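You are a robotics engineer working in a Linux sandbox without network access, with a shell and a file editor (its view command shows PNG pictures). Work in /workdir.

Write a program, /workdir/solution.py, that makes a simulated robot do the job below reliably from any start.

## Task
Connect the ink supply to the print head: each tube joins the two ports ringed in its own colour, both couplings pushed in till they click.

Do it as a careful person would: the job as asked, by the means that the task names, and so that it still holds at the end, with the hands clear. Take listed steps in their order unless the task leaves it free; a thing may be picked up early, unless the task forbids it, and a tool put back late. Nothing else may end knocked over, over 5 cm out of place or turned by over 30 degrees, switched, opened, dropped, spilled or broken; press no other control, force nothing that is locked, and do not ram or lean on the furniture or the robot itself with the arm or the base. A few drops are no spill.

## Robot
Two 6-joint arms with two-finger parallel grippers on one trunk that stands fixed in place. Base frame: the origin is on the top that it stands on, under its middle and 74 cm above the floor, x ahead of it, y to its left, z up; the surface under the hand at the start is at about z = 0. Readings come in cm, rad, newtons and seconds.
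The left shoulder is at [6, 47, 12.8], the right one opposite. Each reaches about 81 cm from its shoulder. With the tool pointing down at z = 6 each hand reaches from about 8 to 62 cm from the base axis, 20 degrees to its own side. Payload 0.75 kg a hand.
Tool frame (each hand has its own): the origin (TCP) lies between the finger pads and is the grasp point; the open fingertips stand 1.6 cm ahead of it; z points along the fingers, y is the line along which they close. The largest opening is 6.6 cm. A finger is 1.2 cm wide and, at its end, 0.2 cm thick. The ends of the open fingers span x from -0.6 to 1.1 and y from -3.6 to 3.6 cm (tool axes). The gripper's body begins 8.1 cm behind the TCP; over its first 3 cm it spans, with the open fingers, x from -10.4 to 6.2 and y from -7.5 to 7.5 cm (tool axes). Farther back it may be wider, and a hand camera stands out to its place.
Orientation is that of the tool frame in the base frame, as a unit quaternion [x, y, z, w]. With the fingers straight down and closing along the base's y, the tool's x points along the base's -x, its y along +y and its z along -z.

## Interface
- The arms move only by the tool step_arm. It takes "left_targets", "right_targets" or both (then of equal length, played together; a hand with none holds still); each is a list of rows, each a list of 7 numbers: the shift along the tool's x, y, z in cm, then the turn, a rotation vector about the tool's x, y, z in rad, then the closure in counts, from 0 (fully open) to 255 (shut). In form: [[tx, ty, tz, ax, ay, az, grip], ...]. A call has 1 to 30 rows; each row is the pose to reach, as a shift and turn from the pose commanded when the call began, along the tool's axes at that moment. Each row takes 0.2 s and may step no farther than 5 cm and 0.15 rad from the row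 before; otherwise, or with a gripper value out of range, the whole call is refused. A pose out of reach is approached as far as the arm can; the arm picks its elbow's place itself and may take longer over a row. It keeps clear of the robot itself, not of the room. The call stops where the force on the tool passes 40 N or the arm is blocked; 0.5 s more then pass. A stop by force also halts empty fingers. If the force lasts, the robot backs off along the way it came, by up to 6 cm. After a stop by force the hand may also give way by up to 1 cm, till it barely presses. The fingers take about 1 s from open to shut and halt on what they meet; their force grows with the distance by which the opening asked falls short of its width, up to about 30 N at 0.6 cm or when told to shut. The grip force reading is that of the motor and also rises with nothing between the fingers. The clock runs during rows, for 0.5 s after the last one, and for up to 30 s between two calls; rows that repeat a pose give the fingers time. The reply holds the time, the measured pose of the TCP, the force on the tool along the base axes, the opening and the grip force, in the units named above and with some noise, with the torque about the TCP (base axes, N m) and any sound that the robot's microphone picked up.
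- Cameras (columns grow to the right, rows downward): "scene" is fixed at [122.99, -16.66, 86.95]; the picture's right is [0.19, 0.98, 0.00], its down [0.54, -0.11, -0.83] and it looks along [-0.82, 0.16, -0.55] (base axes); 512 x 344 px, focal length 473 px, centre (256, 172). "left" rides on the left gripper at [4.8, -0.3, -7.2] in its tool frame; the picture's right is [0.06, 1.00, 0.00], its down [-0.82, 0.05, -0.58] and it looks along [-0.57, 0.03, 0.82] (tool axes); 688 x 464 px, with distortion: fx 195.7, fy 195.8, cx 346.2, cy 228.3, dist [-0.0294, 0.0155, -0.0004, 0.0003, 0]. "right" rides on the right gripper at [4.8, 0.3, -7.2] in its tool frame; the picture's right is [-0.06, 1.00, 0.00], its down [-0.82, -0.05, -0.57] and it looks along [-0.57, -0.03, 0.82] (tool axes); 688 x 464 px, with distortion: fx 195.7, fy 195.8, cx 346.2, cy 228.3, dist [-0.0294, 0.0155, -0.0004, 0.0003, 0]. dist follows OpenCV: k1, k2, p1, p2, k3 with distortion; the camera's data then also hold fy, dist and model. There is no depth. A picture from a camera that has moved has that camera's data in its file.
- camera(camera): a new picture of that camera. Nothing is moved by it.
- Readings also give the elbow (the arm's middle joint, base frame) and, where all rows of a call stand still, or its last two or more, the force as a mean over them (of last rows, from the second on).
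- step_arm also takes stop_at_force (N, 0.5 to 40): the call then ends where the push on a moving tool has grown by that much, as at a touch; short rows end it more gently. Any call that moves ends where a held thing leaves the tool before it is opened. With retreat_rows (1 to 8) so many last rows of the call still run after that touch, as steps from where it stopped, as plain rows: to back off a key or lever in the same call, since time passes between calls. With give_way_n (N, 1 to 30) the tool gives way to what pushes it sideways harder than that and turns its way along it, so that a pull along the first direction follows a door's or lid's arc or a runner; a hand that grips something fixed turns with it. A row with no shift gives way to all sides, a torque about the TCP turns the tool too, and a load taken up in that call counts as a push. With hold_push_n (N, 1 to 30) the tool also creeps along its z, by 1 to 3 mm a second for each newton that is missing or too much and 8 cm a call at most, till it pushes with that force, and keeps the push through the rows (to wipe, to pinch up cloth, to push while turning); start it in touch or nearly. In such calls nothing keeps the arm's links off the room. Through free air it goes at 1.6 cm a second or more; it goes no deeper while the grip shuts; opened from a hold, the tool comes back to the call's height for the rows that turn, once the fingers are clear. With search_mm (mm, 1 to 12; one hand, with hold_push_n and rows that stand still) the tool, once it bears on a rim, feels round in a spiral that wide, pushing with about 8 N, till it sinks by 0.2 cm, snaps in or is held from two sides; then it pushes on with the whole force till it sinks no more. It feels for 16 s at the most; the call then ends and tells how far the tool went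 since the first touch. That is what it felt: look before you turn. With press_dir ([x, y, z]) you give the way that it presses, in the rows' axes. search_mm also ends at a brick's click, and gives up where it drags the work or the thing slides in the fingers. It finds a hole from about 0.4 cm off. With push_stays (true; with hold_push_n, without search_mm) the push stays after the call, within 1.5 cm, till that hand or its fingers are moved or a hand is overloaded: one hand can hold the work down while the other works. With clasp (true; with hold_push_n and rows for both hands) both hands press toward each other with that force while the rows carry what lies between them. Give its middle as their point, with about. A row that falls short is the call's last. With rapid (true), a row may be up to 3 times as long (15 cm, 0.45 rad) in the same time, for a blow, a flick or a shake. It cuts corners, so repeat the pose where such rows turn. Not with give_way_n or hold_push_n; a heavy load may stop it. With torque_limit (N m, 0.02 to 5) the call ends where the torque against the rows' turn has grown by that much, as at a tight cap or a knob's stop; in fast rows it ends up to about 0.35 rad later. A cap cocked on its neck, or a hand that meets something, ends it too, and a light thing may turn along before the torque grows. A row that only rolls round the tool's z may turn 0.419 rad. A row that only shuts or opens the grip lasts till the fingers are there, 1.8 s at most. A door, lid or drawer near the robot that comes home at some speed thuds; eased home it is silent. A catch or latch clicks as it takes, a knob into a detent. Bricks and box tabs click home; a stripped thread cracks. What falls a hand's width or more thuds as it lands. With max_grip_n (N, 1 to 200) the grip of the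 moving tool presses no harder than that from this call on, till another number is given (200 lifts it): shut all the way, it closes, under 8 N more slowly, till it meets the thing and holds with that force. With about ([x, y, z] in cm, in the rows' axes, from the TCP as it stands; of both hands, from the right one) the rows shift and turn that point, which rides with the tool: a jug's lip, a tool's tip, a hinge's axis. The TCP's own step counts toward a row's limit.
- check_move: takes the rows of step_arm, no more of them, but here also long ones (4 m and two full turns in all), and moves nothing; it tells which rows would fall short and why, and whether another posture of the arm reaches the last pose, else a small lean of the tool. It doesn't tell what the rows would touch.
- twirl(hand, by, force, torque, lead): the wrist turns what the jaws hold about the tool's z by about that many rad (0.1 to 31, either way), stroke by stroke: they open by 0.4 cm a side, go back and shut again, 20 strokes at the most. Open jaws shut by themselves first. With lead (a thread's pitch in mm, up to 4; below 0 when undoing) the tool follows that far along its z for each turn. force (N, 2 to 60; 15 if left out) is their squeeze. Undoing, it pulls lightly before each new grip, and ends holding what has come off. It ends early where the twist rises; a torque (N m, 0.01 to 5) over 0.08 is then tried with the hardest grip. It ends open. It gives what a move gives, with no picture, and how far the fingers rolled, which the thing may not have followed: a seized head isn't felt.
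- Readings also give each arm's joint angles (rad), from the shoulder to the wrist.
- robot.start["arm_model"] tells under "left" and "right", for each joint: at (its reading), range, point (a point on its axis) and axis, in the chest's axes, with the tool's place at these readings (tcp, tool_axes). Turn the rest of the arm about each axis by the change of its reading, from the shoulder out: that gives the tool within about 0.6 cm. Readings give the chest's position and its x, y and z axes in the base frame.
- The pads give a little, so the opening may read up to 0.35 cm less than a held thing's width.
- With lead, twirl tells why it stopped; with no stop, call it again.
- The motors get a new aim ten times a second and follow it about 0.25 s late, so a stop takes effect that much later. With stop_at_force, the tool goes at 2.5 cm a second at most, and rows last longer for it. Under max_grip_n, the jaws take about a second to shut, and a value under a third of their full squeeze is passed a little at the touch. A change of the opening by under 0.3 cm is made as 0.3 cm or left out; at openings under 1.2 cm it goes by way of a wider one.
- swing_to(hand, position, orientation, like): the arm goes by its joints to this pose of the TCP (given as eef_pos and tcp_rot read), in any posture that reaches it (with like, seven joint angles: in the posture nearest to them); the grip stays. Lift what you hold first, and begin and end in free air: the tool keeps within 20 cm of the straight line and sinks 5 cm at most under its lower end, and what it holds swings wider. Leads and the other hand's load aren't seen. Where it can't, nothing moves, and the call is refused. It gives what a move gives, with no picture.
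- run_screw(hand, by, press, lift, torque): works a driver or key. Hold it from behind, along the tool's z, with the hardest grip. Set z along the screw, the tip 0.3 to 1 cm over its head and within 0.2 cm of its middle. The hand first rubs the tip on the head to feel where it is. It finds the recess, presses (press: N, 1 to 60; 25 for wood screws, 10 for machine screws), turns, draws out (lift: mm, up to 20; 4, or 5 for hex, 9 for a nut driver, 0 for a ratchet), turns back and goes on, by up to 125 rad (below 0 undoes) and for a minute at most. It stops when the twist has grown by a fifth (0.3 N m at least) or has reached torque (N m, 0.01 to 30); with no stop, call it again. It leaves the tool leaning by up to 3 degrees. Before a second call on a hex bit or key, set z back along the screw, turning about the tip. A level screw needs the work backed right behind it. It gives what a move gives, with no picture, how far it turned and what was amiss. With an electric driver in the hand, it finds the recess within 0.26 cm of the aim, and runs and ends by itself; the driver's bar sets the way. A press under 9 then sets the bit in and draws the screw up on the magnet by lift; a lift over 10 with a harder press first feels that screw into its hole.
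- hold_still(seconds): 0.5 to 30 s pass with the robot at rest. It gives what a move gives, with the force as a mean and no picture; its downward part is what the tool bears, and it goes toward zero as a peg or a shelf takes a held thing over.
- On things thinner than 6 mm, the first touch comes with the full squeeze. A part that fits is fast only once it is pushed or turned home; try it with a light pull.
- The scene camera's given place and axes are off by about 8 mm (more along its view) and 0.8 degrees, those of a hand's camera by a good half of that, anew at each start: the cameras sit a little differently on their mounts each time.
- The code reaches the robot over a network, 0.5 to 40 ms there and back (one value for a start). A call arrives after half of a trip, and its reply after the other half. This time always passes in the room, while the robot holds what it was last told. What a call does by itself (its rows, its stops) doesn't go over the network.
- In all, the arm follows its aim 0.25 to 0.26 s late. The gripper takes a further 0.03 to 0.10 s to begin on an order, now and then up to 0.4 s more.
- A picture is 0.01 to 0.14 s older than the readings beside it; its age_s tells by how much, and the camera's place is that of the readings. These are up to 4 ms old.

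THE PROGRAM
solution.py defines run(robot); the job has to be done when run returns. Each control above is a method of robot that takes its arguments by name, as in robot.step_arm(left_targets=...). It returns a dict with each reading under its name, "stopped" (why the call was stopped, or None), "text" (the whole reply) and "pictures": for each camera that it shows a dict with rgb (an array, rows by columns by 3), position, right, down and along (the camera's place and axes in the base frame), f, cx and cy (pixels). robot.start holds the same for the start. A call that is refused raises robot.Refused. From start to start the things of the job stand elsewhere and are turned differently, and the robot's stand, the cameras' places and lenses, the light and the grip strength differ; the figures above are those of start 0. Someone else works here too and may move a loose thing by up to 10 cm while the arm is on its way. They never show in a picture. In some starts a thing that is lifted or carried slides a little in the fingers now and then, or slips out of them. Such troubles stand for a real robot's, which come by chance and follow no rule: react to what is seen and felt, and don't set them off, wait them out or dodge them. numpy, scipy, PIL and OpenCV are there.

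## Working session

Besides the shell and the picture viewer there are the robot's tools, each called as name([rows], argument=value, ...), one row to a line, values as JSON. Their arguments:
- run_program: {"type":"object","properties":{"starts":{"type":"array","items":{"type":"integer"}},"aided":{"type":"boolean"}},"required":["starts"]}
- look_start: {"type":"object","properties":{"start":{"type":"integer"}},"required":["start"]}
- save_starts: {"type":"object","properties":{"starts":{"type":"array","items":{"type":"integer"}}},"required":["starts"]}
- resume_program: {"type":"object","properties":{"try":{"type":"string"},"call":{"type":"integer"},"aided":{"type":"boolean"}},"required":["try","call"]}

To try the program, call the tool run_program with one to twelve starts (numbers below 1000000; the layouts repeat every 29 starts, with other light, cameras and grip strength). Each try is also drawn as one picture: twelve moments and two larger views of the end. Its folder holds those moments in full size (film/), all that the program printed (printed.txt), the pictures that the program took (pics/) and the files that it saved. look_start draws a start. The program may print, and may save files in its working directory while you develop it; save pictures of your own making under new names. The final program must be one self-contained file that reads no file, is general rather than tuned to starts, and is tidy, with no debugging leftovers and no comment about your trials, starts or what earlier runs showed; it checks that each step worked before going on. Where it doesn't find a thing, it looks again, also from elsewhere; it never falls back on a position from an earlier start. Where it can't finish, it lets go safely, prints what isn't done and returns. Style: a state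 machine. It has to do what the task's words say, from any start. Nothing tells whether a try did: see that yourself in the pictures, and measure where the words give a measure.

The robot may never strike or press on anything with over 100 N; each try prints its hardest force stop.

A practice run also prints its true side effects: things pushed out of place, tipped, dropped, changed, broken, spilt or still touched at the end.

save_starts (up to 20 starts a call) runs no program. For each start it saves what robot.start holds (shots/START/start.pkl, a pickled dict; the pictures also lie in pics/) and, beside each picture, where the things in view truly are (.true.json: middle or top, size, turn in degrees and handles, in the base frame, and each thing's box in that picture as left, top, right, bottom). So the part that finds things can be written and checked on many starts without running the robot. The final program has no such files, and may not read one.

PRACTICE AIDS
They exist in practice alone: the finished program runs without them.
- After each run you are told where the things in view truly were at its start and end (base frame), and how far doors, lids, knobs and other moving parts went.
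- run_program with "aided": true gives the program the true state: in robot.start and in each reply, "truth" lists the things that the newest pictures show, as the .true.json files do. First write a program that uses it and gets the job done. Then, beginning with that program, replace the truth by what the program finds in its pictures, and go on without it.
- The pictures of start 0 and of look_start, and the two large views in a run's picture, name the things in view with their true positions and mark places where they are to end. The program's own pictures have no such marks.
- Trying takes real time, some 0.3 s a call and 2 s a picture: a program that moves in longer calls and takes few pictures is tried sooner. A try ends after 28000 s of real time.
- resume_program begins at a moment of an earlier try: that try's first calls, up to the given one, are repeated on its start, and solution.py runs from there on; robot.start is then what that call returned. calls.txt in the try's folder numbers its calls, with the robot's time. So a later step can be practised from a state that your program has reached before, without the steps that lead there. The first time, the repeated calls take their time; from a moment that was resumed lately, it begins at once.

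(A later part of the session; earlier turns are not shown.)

View /workdir/v/a.png

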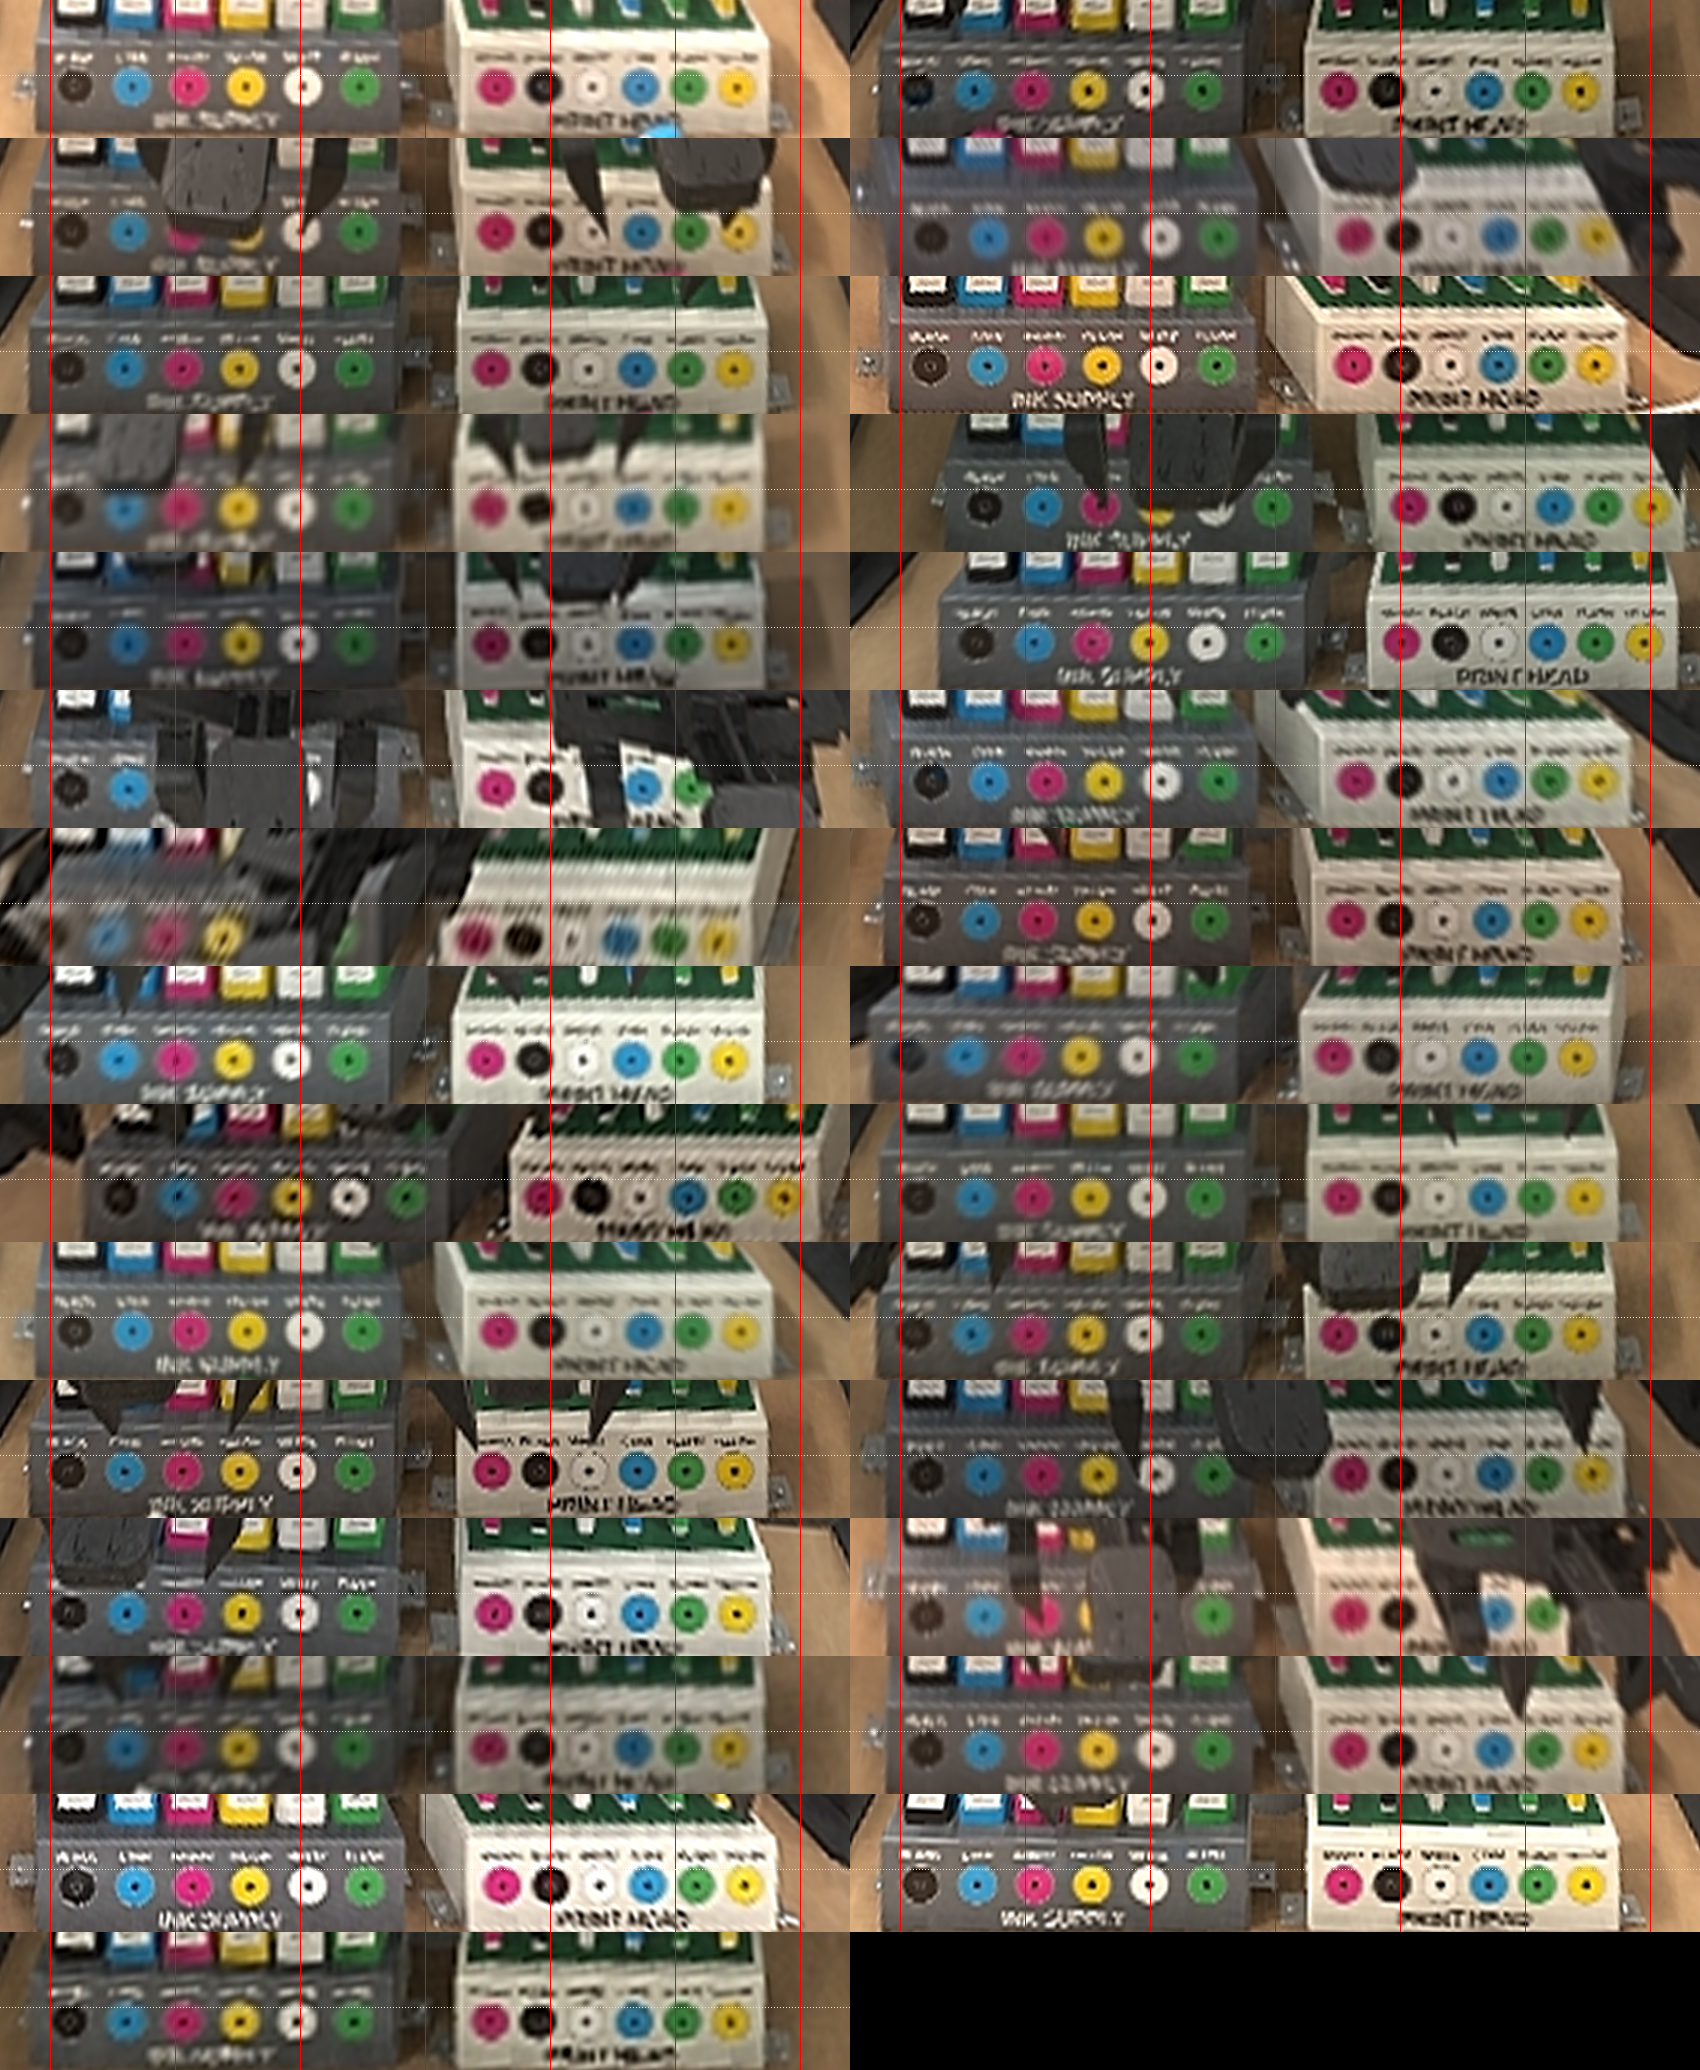

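```bash
cd /workdir; cat >> dev/scn.py <<'EOF'
EOF
cat > dev/scn2.py <<'EOF'
import pickle, numpy as np, cv2, json
from scipy.optimize import least_squares
from scipy.spatial.transform import Rotation as Rot
def proj(p,X):
    d=X-p['position']; z=d@p['along']
    return np.stack([p['cx']+p['f']*(d@p['right'])/z,p['cy']+p['f']*(d@p['down'])/z],-1)
obs=[]
for s in [0,2,7,9,10,11,13,14,15,17,20,21,22,23,27,28,12,3,4,16,25]:
    p=dict(pickle.load(open(f'shots/{s}/start.pkl','rb'))['pictures']['scene'])
    T=[t for t in json.load(open(f'shots/{s}/pics/000_scene.true.json'))['things'] if 'coupling' in t['name'] and 'box' in t]
    X=np.array([t['centre'] for t in T]);U=np.array([[(t['box'][0]+t['box'][2])/2,(t['box'][1]+t['box'][3])/2] for t in T])-0.5
    def mk(v):
        q=dict(p);R=Rot.from_rotvec(v[3:]).as_matrix()
        q['position']=p['position']+v[:3]
        for k in('right','down','along'):q[k]=R@p[k]
        return q
    r=least_squares(lambda v:np.r_[(proj(mk(v),X)-U).ravel()/.25,v[:3]/.8,v[3:]/.014],np.zeros(6))
    q=mk(r.x)
    P=np.array([[13.3,y,4.0] for y in (-23.5,-19,-14.4,-5.3,5.6,17.2,21,24.9)])
    uv=proj(q,P); rgb=p['rgb'].astype(float); o=[]
    for (u,v),c in zip(uv,'bpygpbgy'):
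        u=int(round(u));v=int(round(v)); k=int(2.2*q['f']/np.linalg.norm(q['position']-P[3]))
        w=rgb[v-k:v+k+1,u-k:u+k+1];R_,G_,B_=w[...,0],w[...,1],w[...,2]
        f={'b':B_-R_,'p':R_+.5*B_-1.5*G_,'y':G_+R_*.3-1.3*B_,'g':G_-.7*R_-.3*B_}[c]
        m=(f>(np.percentile(f,10)*.4+.6*np.percentile(f,97))).astype(np.uint8)
        n,lab,st,cen=cv2.connectedComponentsWithStats(m); i=1+st[1:,4].argmax()
        h=cv2.convexHull(np.argwhere(lab==i)[:,::-1].astype(np.int32));M=cv2.moments(h)
        o.append([u-k+M['m10']/max(M['m00'],1e-6),v-k+M['m01']/max(M['m00'],1e-6)])
    obs.append((q,np.array(o)))
r=least_squares(lambda v:np.concatenate([(proj(q,v.reshape(-1,3))-o).ravel() for q,o in obs]),P.ravel(),loss='soft_l1',f_scale=.5)
print(r.x.reshape(-1,3).round(2)); print(np.median(np.abs(r.fun.reshape(len(obs),-1)),axis=1).round(2))
EOF
python3 dev/scn2.py
```

```text
[[ 15.89 -23.28   4.27]
 [ 15.8  -18.79   4.19]
 [ 15.93 -14.28   4.27]
 [ 15.95  -5.28   4.33]
 [ 15.91   5.45   4.26]
 [ 15.88  16.9    4.19]
 [ 15.94  20.68   4.27]
 [ 15.9   24.5    4.24]]
[0.18 0.15 0.38 0.21 0.3  0.23 0.24 0.2  0.22 0.33 0.42 0.26 0.34 0.08
 0.27 0.08 0.21 0.27 0.11 0.18 0.24]
```

```bash
cd /workdir; cat > dev/base.py <<'EOF'
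import numpy as np, time, pickle, cv2
from scipy.spatial.transform import Rotation as Rot
D=np.radians
def tool_rot(heading, tilt, roll=0.):
    h=np.array([np.cos(heading),np.sin(heading),0.]); u=np.array([0,0,1.])
    x=h*np.cos(tilt)+u*np.sin(tilt); z=h*np.sin(tilt)-u*np.cos(tilt)
    return Rot.from_rotvec(h*roll).as_matrix()@np.column_stack([x,np.cross(z,x),z])

class Rig:
    def __init__(s,robot):
        s.r=robot; s.last=robot.start; s.grip={'left':0,'right':0}; s.log=[]; s.moves=[]
        s.cmd={h:s.pose(h) for h in s.grip}
    def pose(s,h):
        return np.array(s.last[h+'_eef_pos'],float), Rot.from_quat(s.last[h+'_tcp_rot']).as_matrix()
    def rows(s,h,p,R,step=3.0,astep=0.12,n=None):
        p0,R0=s.cmd[h]
        d=R0.T@(np.array(p)-p0); w=Rot.from_matrix(R0.T@R).as_rotvec()
        n=n or int(max(1,np.ceil(np.linalg.norm(d)/step),np.ceil(np.linalg.norm(w)/astep)))
        return [list(d*k/n)+list(w*k/n)+[s.grip[h]] for k in range(1,n+1)]
    def go(s,h,p,R,step=3.0,hold=0,quiet=False,**kw):
        rows=s.rows(h,p,R,step); rows+=rows[-1:]*hold
        t=time.time()
        s.last=s.r.step_arm(**{h+'_targets':rows},**kw)
        s.cmd[h]=(np.array(p,float),R)
        p1,R1=s.pose(h)
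        s.moves.append(dict(h=h,cmd=s.cmd[h],read={k:v for k,v in s.last.items() if k not in('pictures','truth')}))
        if not quiet: print('go',h,np.round(p,2),'err',np.round(p1-p,2),np.round(np.degrees(Rot.from_matrix(R1@R.T).as_rotvec()),1),s.last['stopped'],'F',s.last[h+'_contact_force'],'op',s.last[h+'_opening'],s.last[h+'_grip_force'],'t',s.last['time'])
    def shot(s,c,name=''):
        r=s.r.camera(camera=c)
        p=r['pictures'][c]
        s.log.append(dict(name=name,cam=c,pic=p,truth=r.get('truth'),read={k:v for k,v in s.last.items() if k!='pictures'}))
        return p
    def save(s):
        pickle.dump((s.log,s.moves,s.r.start['arm_model']),open('log.pkl','wb'))
EOF
cat > dev/e2.py <<'EOF'
def run(robot):
    g=Rig(robot); rng=np.random.default_rng(1)
    for h,sg in (('left',1),('right',-1)):
        g.go(h,[30,20*sg,20],tool_rot(D(180),D(35)))
    for h,sg in (('left',1),('right',-1)):
        for k in range(14):
            p=[rng.uniform(24,34),sg*rng.uniform(8,27),rng.uniform(6,16)]
            hd=180+rng.uniform(-25,25) if k<9 else 180-sg*rng.uniform(30,70)
            g.go(h,p,tool_rot(D(hd),D(rng.uniform(28,45)),D(rng.uniform(-8,8))),hold=1,quiet=True)
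            g.shot(h)
        p=np.array([22,sg*15,6.]);R=tool_rot(D(180),D(35))
        g.go(h,p+[4,0,4],R,quiet=True);g.go(h,p,R,quiet=True);g.shot(h)
        for ax in range(3):
            for d in [.3]*4+[-.3]*8+[.3]*4:
                p[ax]+=d; g.go(h,p,R,quiet=(h=='right'))
            g.shot(h)
        g.go(h,[30,25*sg,20],R)
    g.save()
EOF
cat dev/base.py dev/e2.py > solution.py
```

```text
(no output)
```

run_program(starts=[11,28], aided=true)

```text
start 11: the program ran to its end; ended at 128 s after 168 calls; force stops 0; side effects: none; picture: runs/004_start11/film.png
truly, at the start (base frame, cm): yellow ink tube middle [42.1, -1.0, 0.3]; yellow coupling middle [42.2, -27.2, 0.7], turned -180.0 degrees; yellow coupling middle [42.2, 25.3, 0.7], turned 0.0 degrees; black ink tube middle [38.0, -2.1, 0.3]; black coupling middle [37.9, -28.4, 0.7], turned 180.0 degrees; black coupling middle [38.3, 24.2, 0.7], turned -1.0 degrees; green ink tube middle [35.8, 10.9, 0.3]; green coupling middle [34.8, -15.3, 0.7], turned 178.0 degrees; green coupling middle [36.7, 37.2, 0.7], turned 179.0 degrees; pink ink tube middle [30.8, 4.7, 0.3]; pink coupling middle [30.6, -21.6, 0.7], turned 0.0 degrees; pink coupling middle [30.8, 30.9, 0.7], turned 180.0 degrees; white ink tube middle [21.2, 10.8, 0.3]; white coupling middle [22.5, -15.4, 0.7], turned -164.0 degrees; white coupling middle [19.9, 37.1, 0.7], turned 2.0 degrees; blue ink tube middle [25.4, -1.7, 0.3]
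truly, at the end (base frame, cm): yellow ink tube middle [42.1, -1.0, 0.3]; yellow coupling middle [42.2, -27.2, 0.7], turned -180.0 degrees; yellow coupling middle [42.2, 25.3, 0.7], turned 0.0 degrees; black ink tube middle [38.0, -2.1, 0.3]; black coupling middle [37.9, -28.4, 0.7], turned 180.0 degrees; black coupling middle [38.3, 24.2, 0.7], turned -1.0 degrees; green ink tube middle [35.8, 10.9, 0.3]; green coupling middle [34.8, -15.3, 0.7], turned 178.0 degrees; green coupling middle [36.7, 37.2, 0.7], turned 179.0 degrees; pink ink tube middle [30.8, 4.7, 0.3]; pink coupling middle [30.6, -21.6, 0.7], turned 0.0 degrees; pink coupling middle [30.8, 30.9, 0.7], turned 180.0 degrees; white ink tube middle [21.2, 10.8, 0.3]; white coupling middle [22.5, -15.4, 0.7], turned -164.0 degrees; white coupling middle [19.9, 37.1, 0.7], turned 2.0 degrees; blue ink tube middle [25.4, -1.7, 0.3]
eft [22.  13.8  6. ] err [-0.43  1.2  -0.36] [-1.9 -1.7 10.8] None F [-6.6, 7.3, -0.2] op 6.61 0.0 t 50.2
go left [22.  14.1  6. ] err [-0.43  0.89 -0.35] [-1.9 -1.7 10.8] None F [3.1, -3.3, 2.1] op 6.61 0.0 t 51.0
go left [22.  14.4  6. ] err [-0.65  0.84 -0.54] [-1.6 -1.4 10.7] None F [4.2, -4.9, -0.1] op 6.61 0.0 t 51.7
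go left [22.  14.7  6. ] err [-0.72  0.91 -0.72] [-1.2 -1.  10.7] None F [6.7, -8.6, -1.6] op 6.61 0.0 t 52.4
go left [22. 15.  6.] err [-0.85  0.89 -0.85] [-1.  -0.8 10.7] None F [8.2, -10.0, -3.7] op 6.61 0.1 t 53.1
go left [22.  15.   6.3] err [-0.78  0.89 -0.96] [-1.3 -1.  10.8] None F [5.0, -6.5, -5.5] op 6.61 0.0 t 53.8
go left [22.  15.   6.6] err [-0.85  0.94 -1.  ] [-1.3 -0.9 10.6] None F [4.1, -5.4, -6.8] op 6.61 0.0 t 54.5
go left [22.  15.   6.9] err [-0.89  1.   -0.98] [-1.3 -0.9 10.6] None F [5.5, -6.0, -6.1] op 6.61 0.0 t 55.3
go left [22.  15.   7.2] err [-0.96  1.11 -1.08] [-1.1 -0.6 10.7] None F [3.2, -3.5, -6.9] op 6.61 0.1 t 56.0
go left [22.  15.   6.9] err [-0.95  1.11 -0.77] [-1.1 -0.6 10.7] None F [0.7, -0.8, -2.6] op 6.61 0.0 t 56.7
go left [22.  15.   6.6] err [-0.83  1.01 -0.52] [-1.4 -1.1 10.8] None F [4.3, -3.0, 0.1] op 6.61 0.1 t 57.4
go left [22.  15.   6.3] err [-0.74  0.92 -0.28] [-1.8 -1.5 10.8] None F [3.0, -2.1, 3.0] op 6.61 0.1 t 58.1
go left [22. 15.  6.] err [-0.66  0.88 -0.14] [-2.  -1.7 10.7] None F [0.0, -0.5, 4.4] op 6.61 0.1 t 58.9
go left [22.  15.   5.7] err [-0.64  0.88 -0.08] [-2.1 -1.7 10.8] None F [0.6, -0.3, 4.9] op 6.61 0.1 t 59.6
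go left [22.  15.   5.4] err [-0.65  0.9  -0.01] [-2.1 -1.8 10.6] None F [0.7, -0.8, 5.0] op 6.61 0.1 t 60.3
go left [22.  15.   5.1] err [-0.56  0.88 -0.06] [-2.  -1.8 10.7] None F [1.9, -0.6, 5.3] op 6.61 0.1 t 61.0
go left [22.  15.   4.8] err [-0.54  0.86 -0.14] [-1.9 -1.8 10.7] None F [1.8, 0.1, 4.1] op 6.61 0.2 t 61.7
go left [22.  15.   5.1] err [-0.56  0.87 -0.46] [-1.9 -1.8 10.7] None F [2.2, -2.9, 0.3] op 6.61 0.0 t 62.4
go left [22.  15.   5.4] err [-0.7   0.96 -0.71] [-1.6 -1.5 10.6] None F [1.3, -3.1, -3.0] op 6.61 0.1 t 63.1
go left [22.  15.   5.7] err [-0.79  1.04 -0.94] [-1.3 -1.3 10.6] None F [2.5, -2.6, -4.8] op 6.61 0.1 t 63.9
go left [22. 15.  6.] err [-0.86  1.09 -1.09] [-1.1 -0.9 10.6] None F [2.3, -4.4, -6.1] op 6.61 0.2 t 64.6
go left [30 25 20] err [-3.22  2.6  -1.2 ] [-1.3 -0.4 10.9] None F [1.8, -1.4, -6.2] op 6.61 0.1 t 66.5
go right [ 30 -25  20] err [-0.04  0.1  -0.73] [-0.4  1.  -0.4] None F [0.0, 0.3, -5.8] op 6.61 0.0 t 127.6

start 28: the program ran to its end; ended at 127 s after 168 calls; force stops 0; side effects: none; picture: runs/004_start28/film.png
truly, at the start (base frame, cm): yellow ink tube middle [43.3, 9.0, 0.3]; yellow coupling middle [42.6, -17.3, 0.7], turned 179.0 degrees; yellow coupling middle [44.0, 35.3, 0.7], turned -2.0 degrees; black ink tube middle [40.4, -5.1, 0.3]; black coupling middle [40.9, -31.4, 0.7], turned -179.0 degrees; black coupling middle [40.2, 21.2, 0.7], turned 1.0 degrees; green ink tube middle [33.7, 14.6, 0.3]; green coupling middle [37.0, -11.4, 0.7], turned -168.0 degrees; green coupling middle [32.9, 40.8, 0.7], turned 1.0 degrees; pink ink tube middle [32.2, -7.6, 0.4]; pink coupling middle [32.2, -33.6, 0.7], turned 2.0 degrees; pink coupling middle [38.1, 17.4, 0.7], turned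 148.0 degrees; white ink tube middle [28.0, 13.6, 0.3]; white coupling middle [28.5, -12.6, 0.7], turned -118.0 degrees; white coupling middle [27.3, 39.9, 0.7], turned 0.0 degrees; blue ink tube middle [25.7, 6.0, 0.4]
truly, at the end (base frame, cm): yellow ink tube middle [43.3, 9.0, 0.3]; yellow coupling middle [42.6, -17.3, 0.7], turned 179.0 degrees; yellow coupling middle [44.0, 35.3, 0.7], turned -2.0 degrees; black ink tube middle [40.4, -5.1, 0.3]; black coupling middle [40.9, -31.4, 0.7], turned -179.0 degrees; black coupling middle [40.2, 21.2, 0.7], turned 1.0 degrees; green ink tube middle [33.7, 14.6, 0.3]; green coupling middle [37.0, -11.4, 0.7], turned -168.0 degrees; green coupling middle [32.9, 40.8, 0.7], turned 1.0 degrees; pink ink tube middle [32.2, -7.6, 0.4]; pink coupling middle [32.2, -33.6, 0.7], turned 2.0 degrees; pink coupling middle [38.1, 17.4, 0.7], turned 148.0 degrees; white ink tube middle [28.0, 13.6, 0.3]; white coupling middle [28.5, -12.6, 0.7], turned -118.0 degrees; white coupling middle [27.3, 39.9, 0.7], turned 0.0 degrees; blue ink tube middle [25.7, 6.0, 0.4]
ft [22.  13.8  6. ] err [-0.49  1.28 -0.42] [-1.8 -1.8 11. ] None F [-5.0, 6.9, 0.7] op 6.59 0.0 t 49.9
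go left [22.  14.1  6. ] err [-0.49  0.97 -0.42] [-1.8 -1.8 11. ] None F [2.7, -2.0, 0.3] op 6.59 0.0 t 50.6
go left [22.  14.4  6. ] err [-0.61  0.86 -0.56] [-1.7 -1.5 10.9] None F [4.5, -5.4, -0.1] op 6.59 0.1 t 51.4
go left [22.  14.7  6. ] err [-0.68  0.84 -0.72] [-1.4 -1.4 10.9] None F [7.8, -6.8, -2.4] op 6.59 0.1 t 52.1
go left [22. 15.  6.] err [-0.82  0.86 -0.88] [-1.3 -1.1 10.9] None F [7.7, -8.5, -3.2] op 6.59 0.0 t 52.8
go left [22.  15.   6.3] err [-0.82  0.87 -0.95] [-1.5 -1.4 10.8] None F [6.3, -8.3, -4.0] op 6.59 0.1 t 53.5
go left [22.  15.   6.6] err [-0.92  0.98 -0.99] [-1.3 -1.  10.9] None F [2.1, -3.9, -5.7] op 6.59 0.0 t 54.2
go left [22.  15.   6.9] err [-0.93  1.12 -1.1 ] [-1.  -0.9 10.8] None F [-0.1, -1.7, -6.7] op 6.59 0.0 t 54.9
go left [22.  15.   7.2] err [-1.    1.18 -1.11] [-1.  -0.9 10.8] None F [-0.9, -1.1, -7.0] op 6.59 0.0 t 55.6
go left [22.  15.   6.9] err [-0.95  1.14 -0.82] [-1.1 -1.  10.9] None F [1.8, -1.5, -3.5] op 6.59 0.0 t 56.4
go left [22.  15.   6.6] err [-0.8   1.04 -0.59] [-1.5 -1.5 10.8] None F [2.0, -2.6, 0.6] op 6.59 0.1 t 57.1
go left [22.  15.   6.3] err [-0.7   0.96 -0.33] [-1.8 -1.7 10.9] None F [1.1, -0.2, 2.5] op 6.59 0.1 t 57.8
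go left [22. 15.  6.] err [-0.63  0.91 -0.12] [-2.1 -1.9 10.9] None F [0.7, -1.1, 3.7] op 6.59 0.0 t 58.5
go left [22.  15.   5.7] err [-0.59  0.83 -0.14] [-2.1 -1.9 11. ] None F [1.3, -1.1, 4.3] op 6.59 0.1 t 59.2
go left [22.  15.   5.4] err [-0.57  0.81 -0.11] [-2.1 -1.9 11. ] None F [1.1, -1.0, 5.1] op 6.59 0.1 t 59.9
go left [22.  15.   5.1] err [-0.52  0.78 -0.13] [-2.1 -1.9 11. ] None F [0.9, 0.0, 4.0] op 6.59 0.0 t 60.6
go left [22.  15.   4.8] err [-0.56  0.79 -0.08] [-2.2 -1.9 11. ] None F [1.7, -0.9, 4.2] op 6.59 0.0 t 61.4
go left [22.  15.   5.1] err [-0.6   0.84 -0.48] [-2.  -1.8 11. ] None F [2.2, -2.4, -1.1] op 6.59 0.0 t 62.1
go left [22.  15.   5.4] err [-0.72  0.92 -0.7 ] [-1.7 -1.6 11. ] None F [2.9, -3.6, -3.4] op 6.59 0.0 t 62.8
go left [22.  15.   5.7] err [-0.82  1.01 -0.94] [-1.3 -1.2 11. ] None F [2.9, -3.3, -4.7] op 6.59 0.0 t 63.5
go left [22. 15.  6.] err [-0.9   1.07 -1.09] [-1.1 -0.9 11. ] None F [0.8, -1.6, -6.6] op 6.59 0.0 t 64.2
go left [30 25 20] err [-3.52  2.68 -1.12] [-1.5 -0.5 11.3] None F [1.4, -0.5, -6.1] op 6.59 0.1 t 66.2
go right [ 30 -25  20] err [-0.15 -0.15 -0.6 ] [-0.2  0.9 -0.3] None F [0.3, 0.7, -6.3] op 6.59 0.0 t 127.0
```

```bash
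cd /workdir; cat > dev/kin.py <<'EOF'
import numpy as np
from scipy.spatial.transform import Rotation as Rot
J=[0,1,3,4,5,6]
class Kin:
    def __init__(s,m,chest=(0,0,12.8)):
        s.q0=np.array(m['at'])[J]; s.pt=np.array(m['point'])[J]+chest; s.ax=np.array(m['axis'])[J]
        s.ax/=np.linalg.norm(s.ax,axis=1,keepdims=True)
        s.rng=np.array(m['range'])[J]; s.p0=np.array(m['tcp'])+chest; s.R0=Rot.from_matrix(np.array(m['tool_axes']).T).as_matrix()
    def fk(s,q,jac=False):
        R=np.eye(3);t=np.zeros(3);A=[];P=[]
        for i in range(6):
            A.append(R@s.ax[i]);P.append(R@s.pt[i]+t)
            Ri=Rot.from_rotvec(s.ax[i]*(q[i]-s.q0[i])).as_matrix()
            t=R@(s.pt[i]-Ri@s.pt[i])+t;R=R@Ri
        p=R@s.p0+t;R=R@s.R0
        if jac:
            A=np.array(A);P=np.array(P)
            return p,R,np.vstack([np.cross(A,p-P).T,A.T])
        return p,R
    def ik(s,p,R,q):
        q=np.array(q,float)
        for _ in range(30):
            p1,R1,Jm=s.fk(q,True); e=np.r_[p-p1,Rot.from_matrix(R@R1.T).as_rotvec()]
            dq=np.linalg.lstsq(Jm,e,rcond=None)[0]; q+=dq*min(1,.4/max(1e-9,abs(dq).max()))
            if abs(dq).max()<1e-6:break
        return q
EOF
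cat > dev/an1.py <<'EOF'
import pickle,sys
sys.path.insert(0,'dev')
from kin import *
np.set_printoptions(precision=2,suppress=True,linewidth=200)
L,M,am=pickle.load(open('runs/004_start11/log.pkl','rb'))
K={h:Kin(am[h]) for h in am}
for i,m in enumerate(M):
    h=m['h'];r=m['read'];q=np.array(r[h+'_joint angles'])[J]
    p,R,Jm=K[h].fk(q,True)
    qc=K[h].ik(*m['cmd'],q)
    Jm[:3]/=100
    tau=Jm.T@np.r_[r[h+'_contact_force'],r[h+'_wrist_torque']]
    if h=='left' and i<16 or h=='right' and (i<84 or i%2==0 and i<116): print(i,h[0],'fkerr',p-r[h+'_eef_pos'],'q',q,'dq mrad',((qc-q)*1000).round(),'tau',tau, r['stopped'] or '', r['text'][:200].split('time')[0])
EOF
python3 dev/an1.py
```

```text
0 l fkerr [ 0.01 -0.01 -0.03] q [0.65 0.3  1.37 0.38 1.94 0.7 ] dq mrad [-2.  9.  5.  4.  8. -2.] tau [ 0.   -1.07 -0.85  0.07 -0.25  0.09]  
1 r fkerr [ 0.01 -0.04 -0.  ] q [0.65 0.3  1.37 0.38 1.94 0.7 ] dq mrad [2. 7. 5. 1. 6. 1.] tau [ 0.05 -1.41 -1.28  0.26 -0.27  0.04]  
2 l fkerr [0.01 0.   0.01] q [0.47 0.24 1.92 0.42 1.43 0.71] dq mrad [ -2. -13.  13.  -0. -11.   2.] tau [-0.75  0.35 -2.86  0.11 -1.74 -0.06]  
3 l fkerr [0.01 0.03 0.01] q [0.76 0.66 1.11 0.26 2.03 0.38] dq mrad [  3.  11. -14.   0.   9.  -5.] tau [ 0.54  0.37  3.38 -0.2   2.14 -0.01]  
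4 l fkerr [ 0.03 -0.03  0.  ] q [0.67 0.28 1.78 0.28 1.55 0.56] dq mrad [  1. -15.  10.   4. -10.   3.] tau [-0.7   0.52 -3.23 -0.   -2.11  0.01]  
5 l fkerr [ 0.01 -0.04  0.03] q [0.82 0.42 1.42 0.45 1.75 0.56] dq mrad [  0.  14. -11.   8.   3.  -0.] tau [ 1.22  0.26  3.09 -0.49  1.78 -0.01]  
6 l fkerr [ 0.01  0.03 -0.07] q [0.58 0.41 1.49 0.31 1.71 0.33] dq mrad [  3. -14.   9.  -5.  -6.  -6.] tau [-0.6  -0.13 -3.37  0.5  -1.99 -0.04]  
7 l fkerr [-0.04  0.02 -0.01] q [0.74 0.46 1.42 0.6  1.6  0.85] dq mrad [  1.   7.  -3.   5. -12.  -0.] tau [ 1.65  0.12  3.09 -0.54  2.61 -0.05]  
8 l fkerr [-0.02  0.01 -0.01] q [0.81 0.42 1.58 0.35 1.75 0.35] dq mrad [  3. -23.  13.  -3.  -1.  -3.] tau [-0.85  0.69 -3.29  0.35 -2.98 -0.02]  
9 l fkerr [0.05 0.02 0.02] q [0.74 0.48 1.29 0.47 1.8  0.73] dq mrad [-1.  3. -1.  6. -1.  2.] tau [ 1.06  0.24  3.28 -0.58  2.11 -0.02]  
10 l fkerr [ 0.03 -0.01 -0.01] q [0.59 0.07 1.93 0.45 1.49 0.69] dq mrad [  0. -10.   6.  -2.  -7.  -0.] tau [-0.83  0.47 -3.17  0.63 -1.92  0.03]  
11 l fkerr [ 0.02  0.01 -0.04] q [1.03 0.69 0.97 0.07 2.19 0.13] dq mrad [  59.  132. -232. -102.  138. -169.] tau [ 0.52  0.73  3.54  0.19  2.02 -0.05]  
12 l fkerr [-0.01 -0.01  0.01] q [1.02 0.77 0.88 0.08 2.19 0.23] dq mrad [  60.  152. -268.  -89.  157. -149.] tau [-0.01  0.96  3.54 -0.31  2.43  0.06]  
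13 l fkerr [ 0.01 -0.06 -0.01] q [ 0.97  0.23  1.7  -0.03  1.73 -0.03] dq mrad [  24.   78. -144.  -80.   76. -169.] tau [-0.08  0.5  -3.29 -0.01 -2.02 -0.  ]  
14 l fkerr [-0.03 -0.01  0.01] q [0.67 0.5  1.38 0.3  1.86 0.26] dq mrad [  76.  176. -301.  -55.  187.  -59.] tau [ 0.96  0.72  3.18 -0.39  1.63 -0.01]  
15 l fkerr [-0.01  0.   -0.01] q [0.67 0.35 1.64 0.05 1.85 0.18] dq mrad [  60.  124. -228.  -96.  127. -125.] tau [-0.13  0.13 -3.42  0.21 -1.75  0.01]  
67 r fkerr [ 0.02 -0.02  0.03] q [0.74 0.53 1.21 0.53 1.7  1.  ] dq mrad [ 1.  6. -5.  2. -9. -1.] tau [ 1.62  0.85  3.79 -0.57  3.   -0.05]  
68 r fkerr [-0.03  0.02  0.02] q [0.73 0.46 1.48 0.53 1.46 1.02] dq mrad [ -1. -21.   7.  -2.  -5.   6.] tau [-1.85  0.26 -3.76  0.37 -2.75 -0.04]  
69 r fkerr [-0.02  0.05 -0.  ] q [0.74 0.38 1.67 0.36 1.68 0.48] dq mrad [  3. -18.   7.  -7.  12.  -4.] tau [-1.11  0.48 -3.54  0.27 -2.96 -0.01]  
70 r fkerr [-0.01  0.03 -0.05] q [0.56 0.38 1.48 0.46 1.75 0.64] dq mrad [ 1. -0.  1.  1. -2.  2.] tau [ 0.97  0.59  3.43 -0.67  1.72  0.02]  
71 r fkerr [0.05 0.02 0.05] q [0.69 0.57 1.32 0.46 1.61 1.01] dq mrad [ 0.  5. -3. -5. -5.  2.] tau [ 1.06  0.72  3.45 -0.3   2.6   0.01]  
72 r fkerr [ 0.    0.02 -0.  ] q [0.76 0.64 1.21 0.5  1.77 0.81] dq mrad [  1.   7. -12.   2.   8.  -2.] tau [ 1.85  0.74  4.08 -0.52  2.68  0.01]  
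73 r fkerr [ 0.03 -0.01  0.01] q [0.54 0.27 1.68 0.4  1.69 0.59] dq mrad [ -1. -20.  11.  -4.  -3.  -2.] tau [-0.91  0.45 -3.46  0.47 -2.49  0.03]  
74 r fkerr [-0.01 -0.03 -0.02] q [0.84 0.42 1.57 0.47 1.52 0.9 ] dq mrad [ 4.  5. -5.  4. -4.  1.] tau [ 0.79  0.21  2.63 -0.37  2.04 -0.05]  
75 r fkerr [0.01 0.   0.02] q [0.63 0.49 1.31 0.18 1.99 0.47] dq mrad [-2.  8. -5. -6.  2. -9.] tau [ 0.46  0.31  3.5  -0.11  1.85 -0.06]  
76 r fkerr [-0.04 -0.03 -0.02] q [ 0.83  0.57  1.36  0.07  1.76 -0.07] dq mrad [  0.  -1.  19.  -1. -10.  -4.] tau [ 0.07 -1.35 -1.19  0.23  0.23 -0.01]  
77 r fkerr [ 0.03 -0.04 -0.04] q [ 0.83  0.46  1.55 -0.06  1.79 -0.25] dq mrad [  6. -20.  14.  -0.   0.   3.] tau [ 0.19  0.29 -3.99  0.12 -3.07  0.02]  
78 r fkerr [ 0.02 -0.02  0.04] q [ 0.92  0.61  1.21 -0.15  1.82 -0.18] dq mrad [ 1.  7. -7. -4.  3.  3.] tau [-0.38  1.13  4.09  0.3   2.36 -0.06]  
79 r fkerr [ 0.01  0.   -0.05] q [ 1.07  0.56  1.39 -0.14  1.81  0.01] dq mrad [  2. -23.  15.   4.  -6.   6.] tau [ 0.51  0.09 -3.95 -0.14 -2.65 -0.01]  
80 r fkerr [ 0.01 -0.02  0.  ] q [ 0.84  0.48  1.43 -0.05  1.86  0.14] dq mrad [  1. -21.  15.   3.  -2.   2.] tau [ 0.02  0.06 -3.12 -0.16 -2.47  0.02]  
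81 r fkerr [ 0.04  0.01 -0.01] q [0.79 0.42 1.56 0.41 1.63 0.71] dq mrad [ -0. -21.  11.   8.  -5.   8.] tau [-1.16  0.29 -3.74  0.21 -2.56  0.  ]  
82 r fkerr [-0.02  0.02 -0.02] q [0.86 0.41 1.73 0.45 1.46 0.7 ] dq mrad [  3. -20.  15.   9.  -7.   0.] tau [-1.13  0.68 -3.57  0.22 -2.59  0.02]  
83 r fkerr [-0.01 -0.05 -0.03] q [0.86 0.41 1.74 0.45 1.45 0.7 ] dq mrad [ -1. -14.   2.   7.   1.   2.] tau [-0.74  0.61 -1.17 -0.08 -1.25  0.03]  
84 r fkerr [ 0.01 -0.   -0.01] q [0.85 0.41 1.73 0.45 1.46 0.7 ] dq mrad [-2. -9. -3.  4.  5.  1.] tau [ 0.59  1.25  2.31 -0.28  0.53  0.04]  
86 r fkerr [-0.01  0.02 -0.02] q [0.84 0.41 1.72 0.44 1.47 0.69] dq mrad [-3.  2. -4.  2.  3. -1.] tau [ 0.79  0.65  2.88 -0.31  1.3   0.03]  
88 r fkerr [-0.    0.01  0.01] q [0.85 0.41 1.72 0.44 1.47 0.69] dq mrad [ 3. -9. 14.  7. -5.  4.] tau [-0.79 -0.23 -2.42  0.19 -1.24 -0.01]  
90 r fkerr [ 0.   -0.02 -0.03] q [0.86 0.41 1.74 0.45 1.45 0.7 ] dq mrad [  5. -20.  13.   5.  -4.   0.] tau [-1.24  0.4  -3.67  0.19 -2.45 -0.02]  
92 r fkerr [ 0.04 -0.01  0.02] q [0.87 0.4  1.75 0.46 1.44 0.71] dq mrad [  1. -21.  15.   4.  -2.  -2.] tau [-1.16  0.22 -3.63  0.22 -2.29 -0.04]  
94 r fkerr [-0.03 -0.04 -0.02] q [0.88 0.38 1.77 0.46 1.44 0.71] dq mrad [  3. -18.  11.   4.  -6.  -1.] tau [-1.45  0.33 -3.76  0.14 -2.47 -0.04]  
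96 r fkerr [0.02 0.   0.02] q [0.88 0.38 1.77 0.46 1.44 0.71] dq mrad [-4. -5. -2.  1.  4. -7.] tau [ 0.65  1.43  2.45 -0.4   0.51 -0.01]  
98 r fkerr [0.03 0.01 0.05] q [0.86 0.38 1.75 0.46 1.45 0.71] dq mrad [-2.  5. -4. -2.  5. -7.] tau [ 1.32  0.53  3.46 -0.18  1.75  0.04]  
100 r fkerr [0.03 0.03 0.03] q [0.87 0.39 1.73 0.46 1.45 0.71] dq mrad [ 2.  4. -4.  2.  7. -1.] tau [ 0.92  0.51  3.49 -0.57  1.76 -0.02]  
102 r fkerr [-0.01  0.02 -0.05] q [0.88 0.41 1.71 0.46 1.45 0.72] dq mrad [ 2.  6. -6.  4.  7.  1.] tau [ 0.63  0.44  3.5  -0.78  1.86  0.  ]  
104 r fkerr [-0.04  0.01 -0.02] q [0.88 0.41 1.72 0.46 1.45 0.72] dq mrad [-5. -7. 11.  1.  2. -6.] tau [-0.73 -0.87 -2.65  0.43 -1.26  0.02]  
106 r fkerr [ 0.02  0.01 -0.01] q [0.86 0.41 1.74 0.46 1.45 0.71] dq mrad [ -2. -20.  13.  -2.  -2.  -7.] tau [-1.24  0.54 -3.42  0.4  -2.32  0.06]  
108 r fkerr [ 0.03 -0.02 -0.03] q [0.85 0.39 1.76 0.45 1.45 0.7 ] dq mrad [ -3. -21.  13.   1.  -1.  -5.] tau [-0.96  0.16 -3.59  0.61 -2.2   0.03]  
110 r fkerr [ 0.01  0.   -0.01] q [0.84 0.38 1.78 0.45 1.44 0.68] dq mrad [ -2. -20.  12.  -0.  -1.  -3.] tau [-0.89  0.33 -3.31  0.55 -2.13  0.08]  
112 r fkerr [-0.    0.03 -0.  ] q [0.85 0.38 1.77 0.45 1.44 0.69] dq mrad [ 2. -7. -4.  4.  3.  0.] tau [ 0.51  1.56  2.02 -0.56  0.36 -0.05]  
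114 r fkerr [0.04 0.01 0.02] q [0.86 0.38 1.75 0.45 1.45 0.7 ] dq mrad [ 3.  5. -4.  4.  5.  0.] tau [ 0.86  0.55  3.24 -0.63  1.68 -0.04]  
```

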